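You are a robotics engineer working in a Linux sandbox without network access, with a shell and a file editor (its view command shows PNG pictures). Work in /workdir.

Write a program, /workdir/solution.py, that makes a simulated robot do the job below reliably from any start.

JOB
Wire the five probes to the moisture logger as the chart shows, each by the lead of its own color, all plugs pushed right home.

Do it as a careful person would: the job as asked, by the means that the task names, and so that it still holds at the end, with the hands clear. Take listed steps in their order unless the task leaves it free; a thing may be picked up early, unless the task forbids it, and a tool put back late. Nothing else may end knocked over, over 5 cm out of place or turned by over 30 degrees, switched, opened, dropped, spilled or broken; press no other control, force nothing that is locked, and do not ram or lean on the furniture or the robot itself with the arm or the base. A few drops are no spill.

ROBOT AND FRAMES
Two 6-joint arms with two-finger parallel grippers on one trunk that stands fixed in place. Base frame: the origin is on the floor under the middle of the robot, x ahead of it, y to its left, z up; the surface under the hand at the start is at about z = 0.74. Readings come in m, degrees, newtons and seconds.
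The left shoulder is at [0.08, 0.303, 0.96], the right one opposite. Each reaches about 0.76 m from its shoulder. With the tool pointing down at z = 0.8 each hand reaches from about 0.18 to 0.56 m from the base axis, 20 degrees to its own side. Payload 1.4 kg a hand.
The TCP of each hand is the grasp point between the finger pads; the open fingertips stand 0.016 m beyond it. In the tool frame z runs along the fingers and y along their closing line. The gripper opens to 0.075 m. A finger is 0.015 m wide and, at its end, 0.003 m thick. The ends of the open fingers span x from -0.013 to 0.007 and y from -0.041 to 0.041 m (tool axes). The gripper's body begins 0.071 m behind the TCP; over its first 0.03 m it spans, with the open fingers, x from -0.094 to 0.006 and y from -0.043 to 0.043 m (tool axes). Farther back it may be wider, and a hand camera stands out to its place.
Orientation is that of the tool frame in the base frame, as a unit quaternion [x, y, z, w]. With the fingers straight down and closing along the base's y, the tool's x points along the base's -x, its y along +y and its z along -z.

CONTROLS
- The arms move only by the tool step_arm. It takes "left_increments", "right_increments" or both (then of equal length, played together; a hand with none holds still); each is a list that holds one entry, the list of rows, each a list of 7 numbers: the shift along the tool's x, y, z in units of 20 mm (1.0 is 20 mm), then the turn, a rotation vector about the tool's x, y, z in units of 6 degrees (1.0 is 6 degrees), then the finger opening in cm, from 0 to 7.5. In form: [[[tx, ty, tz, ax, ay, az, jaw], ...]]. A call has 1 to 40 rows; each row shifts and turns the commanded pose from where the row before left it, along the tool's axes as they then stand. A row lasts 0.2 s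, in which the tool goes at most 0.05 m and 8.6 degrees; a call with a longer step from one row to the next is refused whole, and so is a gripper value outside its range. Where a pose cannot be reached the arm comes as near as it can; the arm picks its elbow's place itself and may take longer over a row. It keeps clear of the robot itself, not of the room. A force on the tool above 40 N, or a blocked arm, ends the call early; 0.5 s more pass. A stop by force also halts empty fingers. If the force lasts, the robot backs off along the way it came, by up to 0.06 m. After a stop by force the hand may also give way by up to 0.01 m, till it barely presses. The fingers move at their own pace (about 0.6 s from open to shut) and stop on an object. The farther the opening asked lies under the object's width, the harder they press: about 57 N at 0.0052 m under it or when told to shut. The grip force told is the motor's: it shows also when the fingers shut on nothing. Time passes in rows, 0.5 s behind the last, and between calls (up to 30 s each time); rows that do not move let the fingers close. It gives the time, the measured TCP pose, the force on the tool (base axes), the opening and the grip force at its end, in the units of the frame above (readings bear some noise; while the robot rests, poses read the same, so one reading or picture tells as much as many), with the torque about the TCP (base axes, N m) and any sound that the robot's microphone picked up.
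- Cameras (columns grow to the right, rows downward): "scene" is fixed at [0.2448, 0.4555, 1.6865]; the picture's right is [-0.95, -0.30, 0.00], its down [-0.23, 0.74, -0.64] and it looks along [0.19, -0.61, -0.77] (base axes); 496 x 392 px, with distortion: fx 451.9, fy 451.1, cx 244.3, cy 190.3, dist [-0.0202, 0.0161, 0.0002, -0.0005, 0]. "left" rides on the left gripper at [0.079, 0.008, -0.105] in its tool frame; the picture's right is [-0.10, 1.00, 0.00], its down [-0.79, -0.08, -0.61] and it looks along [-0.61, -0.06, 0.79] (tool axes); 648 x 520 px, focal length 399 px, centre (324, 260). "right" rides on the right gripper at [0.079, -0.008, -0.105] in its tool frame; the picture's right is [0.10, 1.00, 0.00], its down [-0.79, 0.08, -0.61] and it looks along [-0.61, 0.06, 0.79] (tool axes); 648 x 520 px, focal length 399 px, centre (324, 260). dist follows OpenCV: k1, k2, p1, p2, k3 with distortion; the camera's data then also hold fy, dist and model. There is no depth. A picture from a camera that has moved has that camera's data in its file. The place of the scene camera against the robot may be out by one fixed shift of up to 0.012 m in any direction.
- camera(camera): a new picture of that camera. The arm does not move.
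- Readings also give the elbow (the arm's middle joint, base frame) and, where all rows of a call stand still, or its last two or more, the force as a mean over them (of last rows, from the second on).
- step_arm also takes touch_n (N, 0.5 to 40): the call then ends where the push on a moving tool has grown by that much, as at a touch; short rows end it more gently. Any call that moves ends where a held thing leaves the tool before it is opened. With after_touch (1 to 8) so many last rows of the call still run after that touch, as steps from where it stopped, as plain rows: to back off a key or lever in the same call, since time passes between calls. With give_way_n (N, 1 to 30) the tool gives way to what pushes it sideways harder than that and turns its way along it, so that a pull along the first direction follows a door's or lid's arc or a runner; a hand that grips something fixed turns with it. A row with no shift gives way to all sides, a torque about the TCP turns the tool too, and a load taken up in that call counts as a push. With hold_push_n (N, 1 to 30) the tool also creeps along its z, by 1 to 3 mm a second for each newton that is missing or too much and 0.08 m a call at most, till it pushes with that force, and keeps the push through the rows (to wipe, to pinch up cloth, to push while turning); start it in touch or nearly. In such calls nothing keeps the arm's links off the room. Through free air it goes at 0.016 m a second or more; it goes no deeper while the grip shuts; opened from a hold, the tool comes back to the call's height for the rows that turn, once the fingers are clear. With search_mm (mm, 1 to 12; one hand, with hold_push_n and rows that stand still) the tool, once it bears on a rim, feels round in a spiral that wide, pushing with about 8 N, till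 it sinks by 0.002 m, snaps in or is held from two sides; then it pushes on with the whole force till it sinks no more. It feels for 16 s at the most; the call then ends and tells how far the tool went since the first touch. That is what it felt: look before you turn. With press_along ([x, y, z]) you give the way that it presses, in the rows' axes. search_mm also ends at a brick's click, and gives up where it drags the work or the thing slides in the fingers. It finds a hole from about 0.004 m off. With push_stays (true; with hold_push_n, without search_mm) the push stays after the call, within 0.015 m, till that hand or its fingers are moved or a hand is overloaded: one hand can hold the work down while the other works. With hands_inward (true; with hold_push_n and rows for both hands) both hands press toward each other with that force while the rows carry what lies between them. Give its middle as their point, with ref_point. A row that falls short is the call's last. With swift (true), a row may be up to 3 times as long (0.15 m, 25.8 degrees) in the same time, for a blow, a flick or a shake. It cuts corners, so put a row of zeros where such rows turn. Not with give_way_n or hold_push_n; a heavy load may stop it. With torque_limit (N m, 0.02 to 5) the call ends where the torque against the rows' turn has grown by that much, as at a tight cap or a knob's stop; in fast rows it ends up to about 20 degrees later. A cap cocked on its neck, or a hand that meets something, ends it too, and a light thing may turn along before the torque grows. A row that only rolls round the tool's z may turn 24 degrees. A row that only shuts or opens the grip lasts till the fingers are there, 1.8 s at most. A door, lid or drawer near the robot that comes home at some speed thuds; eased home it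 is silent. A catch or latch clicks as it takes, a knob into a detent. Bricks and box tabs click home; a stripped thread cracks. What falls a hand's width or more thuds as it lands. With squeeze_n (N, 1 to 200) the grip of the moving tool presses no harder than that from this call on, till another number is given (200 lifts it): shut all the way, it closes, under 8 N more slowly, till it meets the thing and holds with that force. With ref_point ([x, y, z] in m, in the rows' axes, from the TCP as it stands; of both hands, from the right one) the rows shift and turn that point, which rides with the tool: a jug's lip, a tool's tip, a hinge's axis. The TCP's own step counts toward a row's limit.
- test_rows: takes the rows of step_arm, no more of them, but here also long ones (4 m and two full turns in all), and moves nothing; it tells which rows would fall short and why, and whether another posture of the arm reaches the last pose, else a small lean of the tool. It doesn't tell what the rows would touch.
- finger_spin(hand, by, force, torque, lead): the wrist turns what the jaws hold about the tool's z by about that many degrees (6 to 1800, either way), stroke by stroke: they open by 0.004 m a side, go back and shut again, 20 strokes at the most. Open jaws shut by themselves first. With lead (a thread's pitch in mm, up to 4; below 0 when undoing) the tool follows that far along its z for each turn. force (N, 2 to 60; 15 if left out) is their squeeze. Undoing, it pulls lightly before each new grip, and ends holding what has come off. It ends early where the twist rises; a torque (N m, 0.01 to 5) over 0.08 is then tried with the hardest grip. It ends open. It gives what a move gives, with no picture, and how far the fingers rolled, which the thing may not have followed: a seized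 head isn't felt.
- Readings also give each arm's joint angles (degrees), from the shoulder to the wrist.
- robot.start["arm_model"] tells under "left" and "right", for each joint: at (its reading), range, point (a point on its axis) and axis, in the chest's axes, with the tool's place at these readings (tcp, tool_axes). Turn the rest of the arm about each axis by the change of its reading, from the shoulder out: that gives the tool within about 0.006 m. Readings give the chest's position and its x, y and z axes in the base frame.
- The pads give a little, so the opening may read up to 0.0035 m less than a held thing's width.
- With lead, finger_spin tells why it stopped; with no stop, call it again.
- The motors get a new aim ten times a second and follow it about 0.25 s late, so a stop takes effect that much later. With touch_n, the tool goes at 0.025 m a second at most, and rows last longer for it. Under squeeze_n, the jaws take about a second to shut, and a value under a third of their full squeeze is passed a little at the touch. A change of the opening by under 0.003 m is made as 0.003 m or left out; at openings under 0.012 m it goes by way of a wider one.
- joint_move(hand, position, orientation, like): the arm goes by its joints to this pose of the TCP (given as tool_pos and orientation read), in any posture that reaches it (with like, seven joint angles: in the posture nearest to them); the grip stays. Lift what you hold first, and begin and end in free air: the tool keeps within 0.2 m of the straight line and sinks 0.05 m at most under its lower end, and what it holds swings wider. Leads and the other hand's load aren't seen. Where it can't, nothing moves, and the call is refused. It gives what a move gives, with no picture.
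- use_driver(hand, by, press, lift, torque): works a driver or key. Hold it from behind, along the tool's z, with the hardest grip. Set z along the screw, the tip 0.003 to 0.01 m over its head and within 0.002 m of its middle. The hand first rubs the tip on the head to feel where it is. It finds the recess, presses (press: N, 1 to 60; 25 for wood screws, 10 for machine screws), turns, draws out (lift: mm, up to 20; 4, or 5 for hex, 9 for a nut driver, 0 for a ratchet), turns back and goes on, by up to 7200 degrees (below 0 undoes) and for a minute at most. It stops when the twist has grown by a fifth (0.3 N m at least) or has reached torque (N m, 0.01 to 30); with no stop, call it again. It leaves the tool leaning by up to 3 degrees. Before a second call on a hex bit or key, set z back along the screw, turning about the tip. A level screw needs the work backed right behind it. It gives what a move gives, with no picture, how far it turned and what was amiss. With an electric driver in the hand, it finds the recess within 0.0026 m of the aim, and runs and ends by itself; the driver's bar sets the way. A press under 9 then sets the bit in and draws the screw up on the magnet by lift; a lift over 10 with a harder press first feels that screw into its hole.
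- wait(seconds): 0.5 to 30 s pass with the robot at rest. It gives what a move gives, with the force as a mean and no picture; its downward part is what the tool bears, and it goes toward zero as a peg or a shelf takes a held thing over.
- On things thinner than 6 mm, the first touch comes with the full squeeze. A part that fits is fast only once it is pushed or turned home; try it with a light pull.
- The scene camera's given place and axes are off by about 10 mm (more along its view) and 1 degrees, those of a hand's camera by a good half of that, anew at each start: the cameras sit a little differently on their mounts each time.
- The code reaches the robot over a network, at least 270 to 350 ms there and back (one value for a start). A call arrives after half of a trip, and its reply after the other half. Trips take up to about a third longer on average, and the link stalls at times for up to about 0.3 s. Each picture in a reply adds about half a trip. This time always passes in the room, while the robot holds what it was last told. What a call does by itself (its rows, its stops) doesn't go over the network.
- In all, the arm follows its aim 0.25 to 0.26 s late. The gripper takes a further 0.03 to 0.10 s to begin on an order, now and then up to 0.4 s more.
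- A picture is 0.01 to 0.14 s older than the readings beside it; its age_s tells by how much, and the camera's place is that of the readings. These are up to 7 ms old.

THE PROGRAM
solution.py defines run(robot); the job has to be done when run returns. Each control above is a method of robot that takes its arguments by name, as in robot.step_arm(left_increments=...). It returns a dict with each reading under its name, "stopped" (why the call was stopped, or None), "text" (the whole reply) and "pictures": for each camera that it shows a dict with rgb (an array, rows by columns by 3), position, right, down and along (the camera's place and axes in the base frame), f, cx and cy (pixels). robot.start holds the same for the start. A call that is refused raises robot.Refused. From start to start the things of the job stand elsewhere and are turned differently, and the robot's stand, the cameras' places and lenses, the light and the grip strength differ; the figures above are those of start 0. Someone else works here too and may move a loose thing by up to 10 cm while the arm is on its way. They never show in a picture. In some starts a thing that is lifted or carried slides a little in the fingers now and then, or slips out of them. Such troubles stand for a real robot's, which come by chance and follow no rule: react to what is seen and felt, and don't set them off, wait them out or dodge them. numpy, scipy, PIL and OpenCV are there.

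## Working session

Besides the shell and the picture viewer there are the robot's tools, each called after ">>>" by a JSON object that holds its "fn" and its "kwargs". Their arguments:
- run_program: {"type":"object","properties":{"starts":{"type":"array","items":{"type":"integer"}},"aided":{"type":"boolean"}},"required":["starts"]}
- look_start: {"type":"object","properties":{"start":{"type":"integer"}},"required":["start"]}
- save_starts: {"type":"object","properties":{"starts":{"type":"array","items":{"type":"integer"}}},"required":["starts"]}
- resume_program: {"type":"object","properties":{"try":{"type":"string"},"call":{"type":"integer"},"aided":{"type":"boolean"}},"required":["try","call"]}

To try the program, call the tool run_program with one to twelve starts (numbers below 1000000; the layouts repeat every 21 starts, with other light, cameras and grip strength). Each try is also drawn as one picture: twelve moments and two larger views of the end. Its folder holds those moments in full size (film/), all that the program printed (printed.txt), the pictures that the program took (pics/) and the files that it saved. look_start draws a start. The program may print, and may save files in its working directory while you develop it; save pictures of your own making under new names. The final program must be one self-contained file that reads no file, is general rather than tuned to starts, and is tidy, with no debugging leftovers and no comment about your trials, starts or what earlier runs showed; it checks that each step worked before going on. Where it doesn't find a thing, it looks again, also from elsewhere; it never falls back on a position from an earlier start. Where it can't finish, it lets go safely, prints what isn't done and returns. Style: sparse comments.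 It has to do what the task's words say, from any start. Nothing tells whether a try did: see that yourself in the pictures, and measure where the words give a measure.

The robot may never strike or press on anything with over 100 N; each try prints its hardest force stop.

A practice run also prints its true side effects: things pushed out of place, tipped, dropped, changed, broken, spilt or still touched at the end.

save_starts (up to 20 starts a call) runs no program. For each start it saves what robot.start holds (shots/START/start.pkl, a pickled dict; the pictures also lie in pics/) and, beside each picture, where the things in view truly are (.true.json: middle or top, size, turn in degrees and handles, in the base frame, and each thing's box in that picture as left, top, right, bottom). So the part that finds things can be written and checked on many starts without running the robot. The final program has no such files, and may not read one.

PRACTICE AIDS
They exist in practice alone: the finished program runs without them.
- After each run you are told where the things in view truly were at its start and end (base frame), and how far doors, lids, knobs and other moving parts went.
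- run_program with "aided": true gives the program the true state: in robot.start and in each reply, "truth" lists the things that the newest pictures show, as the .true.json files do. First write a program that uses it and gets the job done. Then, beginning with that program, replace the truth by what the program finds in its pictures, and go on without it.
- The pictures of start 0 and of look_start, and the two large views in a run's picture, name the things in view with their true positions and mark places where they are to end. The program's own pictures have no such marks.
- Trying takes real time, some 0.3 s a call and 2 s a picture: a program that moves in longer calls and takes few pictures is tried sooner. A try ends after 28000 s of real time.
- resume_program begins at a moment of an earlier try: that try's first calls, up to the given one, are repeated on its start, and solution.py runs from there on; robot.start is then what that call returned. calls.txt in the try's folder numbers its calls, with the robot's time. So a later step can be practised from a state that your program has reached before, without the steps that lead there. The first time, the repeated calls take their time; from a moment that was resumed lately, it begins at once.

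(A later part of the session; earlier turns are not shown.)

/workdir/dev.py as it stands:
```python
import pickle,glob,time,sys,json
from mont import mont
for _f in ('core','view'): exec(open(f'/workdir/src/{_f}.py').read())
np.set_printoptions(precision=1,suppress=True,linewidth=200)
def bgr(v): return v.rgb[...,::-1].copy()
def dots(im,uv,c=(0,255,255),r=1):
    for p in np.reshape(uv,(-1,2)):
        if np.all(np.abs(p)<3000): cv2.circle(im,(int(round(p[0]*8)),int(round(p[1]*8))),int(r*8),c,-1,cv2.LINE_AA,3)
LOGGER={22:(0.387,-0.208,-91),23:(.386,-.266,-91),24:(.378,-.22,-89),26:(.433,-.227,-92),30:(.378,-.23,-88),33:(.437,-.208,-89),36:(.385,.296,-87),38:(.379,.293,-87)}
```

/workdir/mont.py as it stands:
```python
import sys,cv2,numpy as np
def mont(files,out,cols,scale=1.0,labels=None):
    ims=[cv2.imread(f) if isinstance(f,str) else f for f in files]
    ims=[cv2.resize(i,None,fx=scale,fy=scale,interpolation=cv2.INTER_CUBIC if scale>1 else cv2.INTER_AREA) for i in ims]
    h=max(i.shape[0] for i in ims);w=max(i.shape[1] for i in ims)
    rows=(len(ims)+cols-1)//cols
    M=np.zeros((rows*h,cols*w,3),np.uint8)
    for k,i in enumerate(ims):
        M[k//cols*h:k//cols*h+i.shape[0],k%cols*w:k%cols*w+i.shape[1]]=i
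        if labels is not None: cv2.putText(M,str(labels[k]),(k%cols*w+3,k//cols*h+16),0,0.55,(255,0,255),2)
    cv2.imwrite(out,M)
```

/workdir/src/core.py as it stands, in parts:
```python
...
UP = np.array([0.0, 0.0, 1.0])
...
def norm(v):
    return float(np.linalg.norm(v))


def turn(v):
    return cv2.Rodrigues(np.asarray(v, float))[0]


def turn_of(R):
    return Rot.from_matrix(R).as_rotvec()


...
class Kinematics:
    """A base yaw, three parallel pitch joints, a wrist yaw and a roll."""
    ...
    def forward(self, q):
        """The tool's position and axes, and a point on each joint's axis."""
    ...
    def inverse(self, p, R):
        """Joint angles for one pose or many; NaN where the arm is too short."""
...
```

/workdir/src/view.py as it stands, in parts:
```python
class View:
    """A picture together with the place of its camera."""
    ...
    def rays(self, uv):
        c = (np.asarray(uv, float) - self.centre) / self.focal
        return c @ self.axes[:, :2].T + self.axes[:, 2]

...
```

View /workdir/v/a.png

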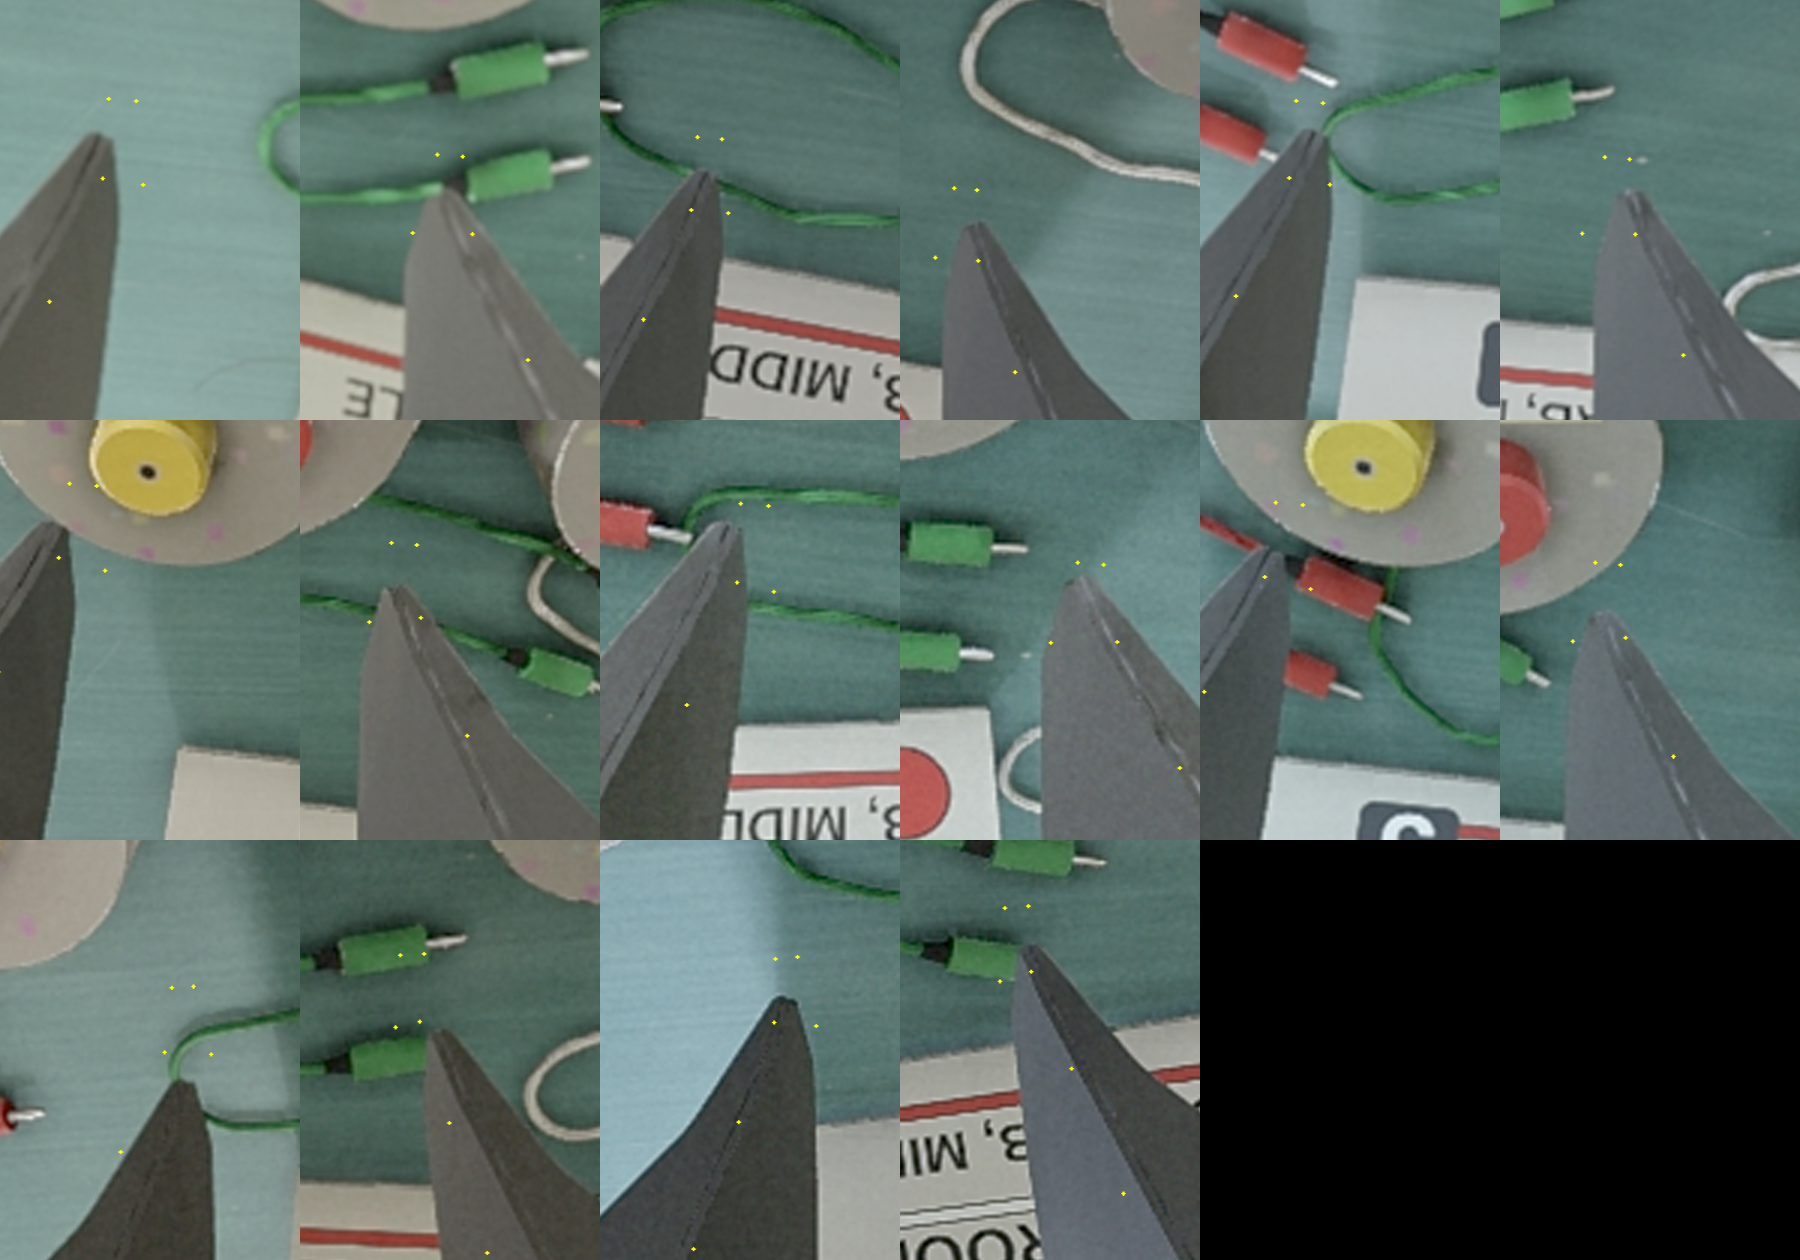

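```bash
cd /workdir && cat > t4.py <<'EOF'
from dev import *
np.set_printoptions(precision=2)
D=pickle.load(open('obs.pkl','rb'))
def fingertips(views):
    red=np.sort([cv2.GaussianBlur(v.tone[...,0]-v.tone[...,1],(0,0),0.8) for v in views],axis=0)[0]
    tips=[]
    for u0,u1 in((150,280),(370,500)):
        part=red[150:300,u0:u1]
        grey=np.median(red[310:340,(u0-20 if u0<300 else u1-30):][:,:30])
        mask=(part>(np.median(part[:15])+grey)/2).astype(np.uint8)
        n,lab,st,_=cv2.connectedComponentsWithStats(cv2.morphologyEx(mask,cv2.MORPH_OPEN,np.ones((3,3))))
        v,u=np.nonzero(lab==1+st[1:,4].argmax()); top=v<v.min()+5
        tips.append([u0+u[top].mean(),150+v.min()])
    return np.array(tips),red
IM=[]
for s,(obs,ports,socks) in D.items():
    socks=np.vstack([socks,np.zeros((5-len(socks),3))])
    st=pickle.load(open(f'shots/{s}/start.pkl','rb')); rec=pickle.load(open(f'runs/012_start{s}/rec.pkl','rb'))
    main='left' if ports[0,1]>0.1 else 'right'; K=Kinematics(st,main)
    for side in ('left','right'):
        vs=[View(e['pic']) for e in rec if e['side']==side and e['tag']=='survey']; t,red=fingertips(vs)
        if side==main: tips=t
        im=cv2.cvtColor(np.uint8(np.clip((red+0.6)*300,0,255)),cv2.COLOR_GRAY2BGR); dots(im,t,(0,0,255),1.5); IM.append(im[150:350,130:520])
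    if s==36: continue
    O=[o for o in obs if o['side']==main and o['o']]
    m=np.median([o['R'].T@(o['origin']-o['p']) for o in O],0); mr=turn(np.median([turn_of(o['R'].T@o['axes']) for o in O],0))
    for o in O:
        Rt=o['axes']@mr.T; o['q']=K.inverse(o['origin']-Rt@m,Rt)
    for i,o in enumerate(O): o['dir']=np.sign(o['q']-O[i-1]['q']) if i else np.zeros(6)
    sp=np.r_[np.radians([3]*6),[0.01]*3,np.radians([0.7]*3),0.0001,[0.005]*2,0.02,[0.005]*10,0.002,0.002,0.002,[np.radians(0.2)]*6]
    def res(y):
        x=y*sp; c=ports[2]+[x[13],x[14],x[26]]
        Lm=np.vstack([c+(ports-ports[2])@turn(UP*x[15]).T*(1+x[27]/0.0464),socks+np.c_[x[16:26].reshape(5,2),np.zeros(5)+x[28]*0]])
        out=[]
        for o in O:
            p,R,_=K.forward(o['q']+x[:6]+x[29:35]*o['dir'])
            org=p+R@(m+x[6:9]); ax=R@turn(x[9:12])@mr
            cc=(Lm[[i for i,_ in o['o']]]-org)@ax
            out.append((cc[:,:2]/cc[:,2:]*o['f']*(1+x[12])+o['c']-np.array([u for _,u in o['o']])).ravel())
        return np.r_[np.concatenate(out)*2,y]
    r=least_squares(res,np.zeros(35),loss='soft_l1',f_scale=2); x=r.x*sp
    v=vs[0]; v.origin=m+x[6:9]; v.axes=turn(x[9:12])@mr
    d=v.rays(tips); P=v.origin+d*(0.016-v.origin[2])/d[:,2:]
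    print(s,'rms',(np.sqrt(np.mean(r.fun[:-35]**2))/2).round(2),'z,spacing',786+x[26]*1000,46.4+x[27]*1000,'tips',P[:,:2].ravel()*1000,'mid',P[:,:2].mean(0)*1000,'w',1000*norm(P[0]-P[1]),'ports off',(x[13:15]-np.median(x[16:26].reshape(5,2),0))*1000,np.median(x[16:26].reshape(5,2),0)*1000)
mont(IM,'v/a.png',4,1.2)
EOF
python3 t4.py
```

```text
22 rms 0.54 z,spacing 785.735383732994 45.38724256949987 tips [  2.86 -42.5    2.14  39.9 ] mid [ 2.5 -1.3] w 82.4095167331134 ports off [-3.35  0.06] [-0.97 -0.  ]
23 rms 0.72 z,spacing 786.036661212852 45.49994516303536 tips [  1.08 -41.25   1.51  41.23] mid [ 1.3  -0.01] w 82.47963187219159 ports off [-3.81  0.49] [-7.66 -1.21]
24 rms 0.57 z,spacing 784.9426284271599 45.310707195421514 tips [  3.62 -39.82   3.29  41.68] mid [3.45 0.93] w 81.49486424398515 ports off [-3.    0.22] [8.96 0.09]
26 rms 0.52 z,spacing 784.590505218389 45.142187772404554 tips [  2.14 -42.71   1.32  40.43] mid [ 1.73 -1.14] w 83.14286242145057 ports off [-7.29 -0.05] [-0. -0.]
30 rms 0.68 z,spacing 785.7730421372227 45.56632285246999 tips [  4.32 -43.04   4.99  38.61] mid [ 4.66 -2.21] w 81.65546665687437 ports off [-5.24  0.19] [-14.13  -2.61]
33 rms 0.77 z,spacing 783.3416754020152 45.50815130001553 tips [  2.59 -42.64   1.96  39.76] mid [ 2.28 -1.44] w 82.3971878431686 ports off [-7.82 -0.7 ] [-0.  0.]
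38 rms 0.57 z,spacing 785.7325438679621 45.24230487595488 tips [  0.73 -40.48   1.64  41.88] mid [1.19 0.7 ] w 82.36236880738848 ports off [-3.03  0.11] [-0.73  0.01]
```

View /workdir/v/a.png

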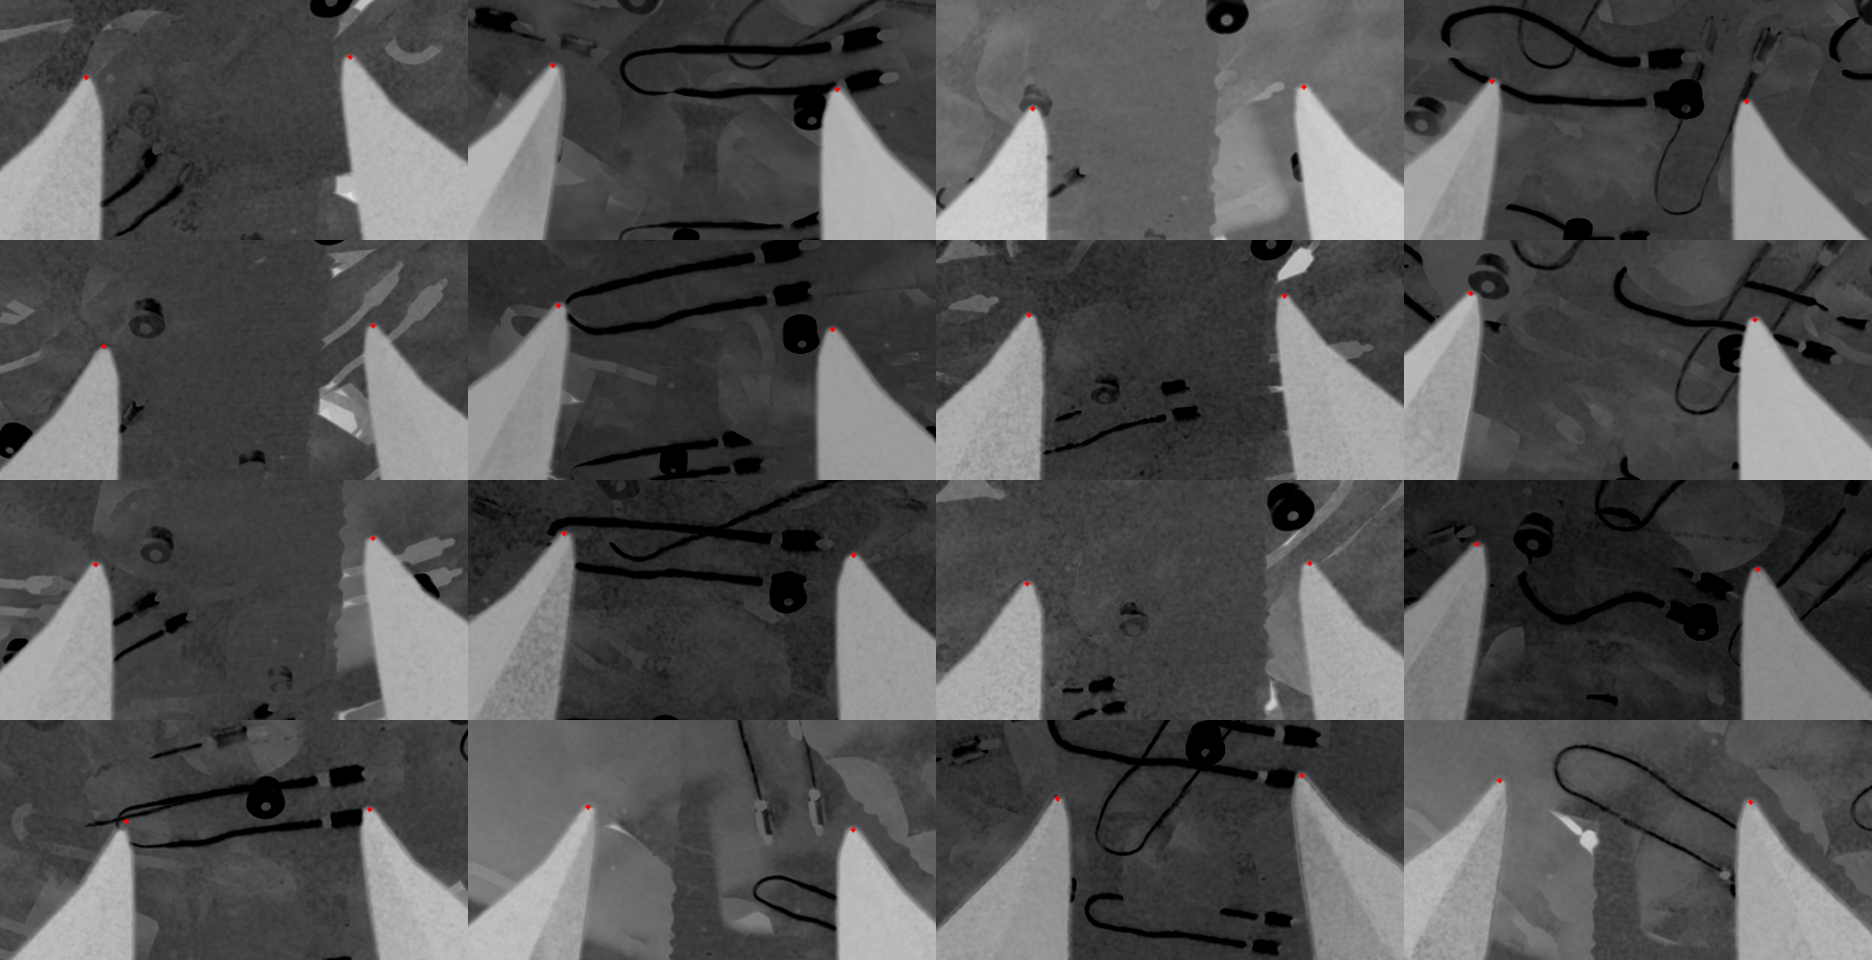

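```bash
cd /workdir && cat > t5.py <<'EOF'
from dev import *
np.set_printoptions(precision=2)
D=pickle.load(open('obs.pkl','rb'))
for s,(obs,_,_) in D.items():
    st=pickle.load(open(f'shots/{s}/start.pkl','rb'))
    for side in('left','right'):
        K=Kinematics(st,side); O=[o for o in obs if o['side']==side]
        if len(O)<10: continue
        Q=np.array([o['q'] for o in O]); A=np.array([K.inverse(*o['aim']) for o in O])
        d=np.degrees(np.diff(Q,axis=0)); L=np.degrees(A-Q)[1:]
        d[5]=0
        print(s,side,' | '.join('%5.2f~%4.2f %5.2f~%4.2f'%(L[d[:,j]>2,j].mean(),L[d[:,j]>2,j].std(),L[d[:,j]<-2,j].mean(),L[d[:,j]<-2,j].std()) for j in range(6)))
EOF
python3 t5.py 2>/dev/null; cat runs/010_start4/log.txt | cut -c1-200 | sed -n 8,75p
```

```text
22 right  0.20~0.16 -0.26~0.07 |  1.07~0.22 -1.26~0.15 |  0.87~0.27 -1.17~0.23 |  0.67~0.21 -0.80~0.27 |  0.61~0.24 -0.59~0.05 |  0.82~0.12 -0.72~0.13
23 right  0.41~0.21 -0.42~0.08 |  1.05~0.13 -1.17~0.33 |  0.72~0.15 -1.04~0.27 |  0.52~0.21 -0.65~0.21 |  0.66~0.05 -0.56~0.19 |  0.38~0.26 -0.72~0.18
24 right  0.19~0.13 -0.28~0.08 |  0.94~0.22 -0.90~0.29 |  0.78~0.19 -0.90~0.33 |  0.37~0.24 -0.65~0.18 |  0.96~0.18 -0.65~0.12 |  0.61~0.13 -0.65~0.06
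26 right  0.20~0.20 -0.28~0.12 |  1.17~0.22 -1.16~0.45 |  0.95~0.38 -1.16~0.47 |  0.69~0.27 -0.93~0.27 |  0.80~0.03 -0.68~0.02 |  0.54~0.15 -0.58~0.21
30 right  0.16~0.23 -0.32~0.02 |  1.20~0.19 -0.84~0.15 |  0.31~0.12 -1.40~0.10 |  0.94~0.08 -0.39~0.10 |  0.63~0.19 -0.81~0.11 |  0.35~0.03 -0.39~0.10
33 right  0.17~0.12 -0.27~0.07 |  1.11~0.27 -1.19~0.45 |  0.84~0.24 -1.05~0.35 |  0.56~0.21 -0.92~0.21 |  0.60~0.02 -0.51~0.09 |  0.54~0.15 -0.57~0.07
36 left  0.32~0.12 -0.26~0.10 |  1.05~0.30 -0.88~0.28 |  0.50~0.40 -1.06~0.46 |  0.77~0.64 -0.51~0.24 |  0.65~0.21 -0.74~0.09 |  0.61~0.17 -0.55~0.03
38 left  0.09~0.16 -0.18~0.06 |  0.98~0.49 -1.08~0.33 |  0.77~0.09 -1.02~0.72 |  0.63~0.37 -0.63~0.14 |  0.53~0.13 -0.81~0.10 |  0.40~0.05 -0.49~0.10
   off [-3.8  0.1 -2.8] [ 0.   0.3  0.2  0.5 -0.1  0.1]
pic  [('blue p', [0.375, -0.264, 0.815], 2, 5.0), ('blue p', [0.433, -0.335, 0.747], 88, -146.0), ('moistu', [0.375, -0.218, 0.762], 0, -90.0)]
hole [ 382.1 -255.7  787.1] [ 2.4 -4.9 -1.2] 93 tip-hole [-3.4 -0.1  2.7] seen [ 1.8 -0.5  0.1]
right t 45.5 p [ 372.2 -260.3  827.8] lag [ 2.  -1.   2.8] F [ 4.6 -0.2 -0.3] open 0.0119 51.3 []
   off [-1.8  0.2 -0.1] [ 0.2 -0.  -0.1  0.7  0.2  0.1]
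pic  [('blue p', [0.376, -0.263, 0.814], 1, 5.0), ('blue p', [0.433, -0.335, 0.747], 88, -146.0), ('moistu', [0.375, -0.218, 0.762], 0, -90.0)]
hole [ 382.3 -256.3  788.1] [ 2.2 -5.1 -1.2] 92 tip-hole [-2.2  0.7  1.8] seen [1.3 0.3 0.1]
right t 48.0 p [ 376.3 -260.5  824.7] lag [ -2.1  -0.8 -14.1] F [ 0.1 -0.3 -1.6] open 0.0119 51.2 ["stopped in row 6 (right hand): the force on the tool changed by as much as was asked; the commanded 
pic  [('blue p', [0.38, -0.262, 0.811], 1, 5.0), ('blue p', [0.433, -0.335, 0.747], 88, -146.0), ('moistu', [0.375, -0.218, 0.762], 0, -90.0)]
hole [ 381.9 -256.4  788. ] [ 2.3 -4.9 -1.3] 93 tip-hole [ 3.3  0.7 -0.9] seen [3.3 0.9 0.3]
right t 49.6 p [ 374.5 -261.1  823.6] lag [-3.2 -1.  -1.7] F [3.6 1.8 0.9] open 0.0119 50.9 []
pic  [('blue p', [0.378, -0.263, 0.81], 0, 5.0), ('blue p', [0.433, -0.335, 0.747], 88, -146.0), ('moistu', [0.375, -0.218, 0.762], 0, -90.0)]
hole [ 382.1 -257.   788. ] [ 2.2 -4.8 -1.3] 92 tip-hole [ 1.1  0.8 -2.1] seen [-0.   0.6  0. ]
right t 51.1 p [ 374.8 -262.2  823. ] lag [-3.4 -2.9 -3.7] F [3.8 1.9 1.5] open 0.0119 50.8 []
pic  [('blue p', [0.379, -0.263, 0.81], 1, 5.0), ('blue p', [0.433, -0.335, 0.747], 88, -146.0), ('moistu', [0.375, -0.218, 0.762], 0, -90.0)]
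hole [ 382.1 -258.5  787.6] [ 2.3 -4.7 -1.4] 92 tip-hole [ 1.6  1.1 -2.3] seen [-0.2  0.3 -0. ]
right t 52.6 p [ 375.1 -263.4  822.5] lag [-1.8 -4.  -5.7] F [-0.1  0.7  3. ] open 0.0119 50.7 []
pic  [('blue p', [0.379, -0.264, 0.81], 1, 5.0), ('blue p', [0.433, -0.335, 0.747], 88, -146.0), ('moistu', [0.375, -0.218, 0.762], 0, -90.0)]
hole [ 382.2 -258.6  787.4] [ 2.2 -4.8 -1.6] 93 tip-hole [ 1.9  0.  -2.5] seen [ 0.1 -0.5 -0. ]
right t 54.2 p [ 375.1 -262.9  822.3] lag [-2.2 -1.5 -7.9] F [0.6 0.  3.8] open 0.0119 51.3 []
pic  [('blue p', [0.38, -0.264, 0.809], 1, 5.0), ('blue p', [0.433, -0.335, 0.747], 88, -146.0), ('moistu', [0.375, -0.218, 0.762], 0, -90.0)]
hole [ 382.1 -258.1  787.3] [ 2.3 -4.7 -1.5] 92 tip-hole [ 2.1  0.1 -2.6] seen [ 0.2 -0.4  0. ]
right t 55.8 p [ 374.9 -260.9  821.4] lag [-3.4 -0.8 -7. ] F [ 0.  -0.7  4.1] open 0.0119 50.7 []
pic  [('blue p', [0.379, -0.263, 0.809], 1, 5.0), ('blue p', [0.433, -0.335, 0.747], 88, -146.0), ('moistu', [0.375, -0.218, 0.762], 0, -90.0)]
hole [ 381.7 -256.6  787.7] [ 2.3 -4.7 -1.3] 92 tip-hole [ 2.3  0.7 -3.9] seen [-0.9  0.1 -0.1]
right t 57.8 p [ 375.  -261.1  819.7] lag [-3.5 -0.6 -9.3] F [-0.5 -0.6  5.5] open 0.0119 50.5 []
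pic  [('blue p', [0.379, -0.263, 0.807], 1, 5.0), ('blue p', [0.433, -0.335, 0.747], 88, -146.0), ('moistu', [0.375, -0.218, 0.762], 0, -90.0)]
right t 59.7 p [ 375.  -260.9  816.6] lag [ -3.5  -0.8 -10.2] F [-0.9 -0.8  6.6] open 0.0119 51.0 []
right t 61.1 p [ 375.1 -261.1  815. ] lag [ -3.6  -0.6 -12.6] F [-2.1 -1.2  9.2] open 0.0119 50.9 []
right t 62.6 p [ 375.  -260.7  813.2] lag [ -3.5  -1.  -14.8] F [-3.3 -0.9 12.8] open 0.0119 50.7 []
pic  [('blue p', [0.379, -0.263, 0.801], 1, 5.0), ('blue p', [0.433, -0.335, 0.747], 88, -146.0), ('moistu', [0.375, -0.218, 0.762], 0, -90.0)]
right t 64.5 p [ 375.  -260.7  809.6] lag [ -3.5  -1.  -15.2] F [-3.4 -0.5 13. ] open 0.0119 51.6 ['heard: snap']
right t 65.9 p [ 375.2 -261.1  808.6] lag [ -3.7  -0.6 -18.2] F [-4.  -0.8 16.9] open 0.0119 51.1 []
right t 67.4 p [ 375.2 -261.3  808.2] lag [ -3.7  -0.4 -21.8] F [-6.1 -0.8 21.3] open 0.0119 50.9 []
pic  [('blue p', [0.38, -0.263, 0.797], 1, 5.0), ('blue p', [0.433, -0.335, 0.747], 88, -146.0), ('moistu', [0.375, -0.218, 0.762], 0, -90.0)]
right t 69.4 p [ 375.3 -261.2  807.6] lag [ -3.8  -0.5 -25.2] F [-8.9 -1.1 26.2] open 0.0119 50.9 []
right t 70.8 p [ 374.1 -261.4  804.9] lag [ -2.6  -0.3 -26.5] F [-10.4  -0.9  30.1] open 0.0119 51.0 []
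right t 72.2 p [ 373.8 -261.2  804.2] lag [ -2.3  -0.5 -29.8] F [-11.2  -1.4  32.4] open 0.0119 50.4 []
pic  [('blue p', [0.38, -0.263, 0.797], 1, 6.0), ('blue p', [0.433, -0.335, 0.747], 88, -146.0), ('moistu', [0.375, -0.218, 0.762], 0, -90.0)]
```

```bash
cd /workdir && grep -h -o "\[[\"'].*" runs/*/log.txt | sed 's/[0-9.]\+/N/g' | sort | uniq -c | sort -rn | cut -c1-700 | head -12; cat runs/010_start4/calls.txt | head -30 | cut -c1-200; ls param
```

```text
     10 ["stopped in row N (right hand): the force on the tool changed by as much as was asked; the commanded pose now lies on the row's line, as far along as the tool got"]
      1 ['the right tool went since the first touch: [-N, N, -N]']
      1 ['heard: snap']
1 4.3 s step_arm
2 4.7 s camera
3 6.5 s step_arm
4 6.8 s camera
5 8.5 s step_arm
6 10.8 s step_arm
7 13.2 s step_arm
8 14.9 s step_arm
9 15.2 s camera
10 17.0 s step_arm
11 19.4 s step_arm
12 19.7 s camera
13 21.4 s step_arm
14 21.7 s camera
15 26.1 s step_arm
16 26.4 s camera
17 28.3 s step_arm
18 28.6 s camera
19 30.0 s step_arm
20 30.3 s camera
21 32.4 s step_arm
22 32.7 s camera
23 36.3 s step_arm
24 37.4 s joint_move
25 38.8 s step_arm
26 39.2 s camera
27 41.6 s step_arm
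28 41.9 s camera
29 43.6 s step_arm
30 43.9 s camera
param
```

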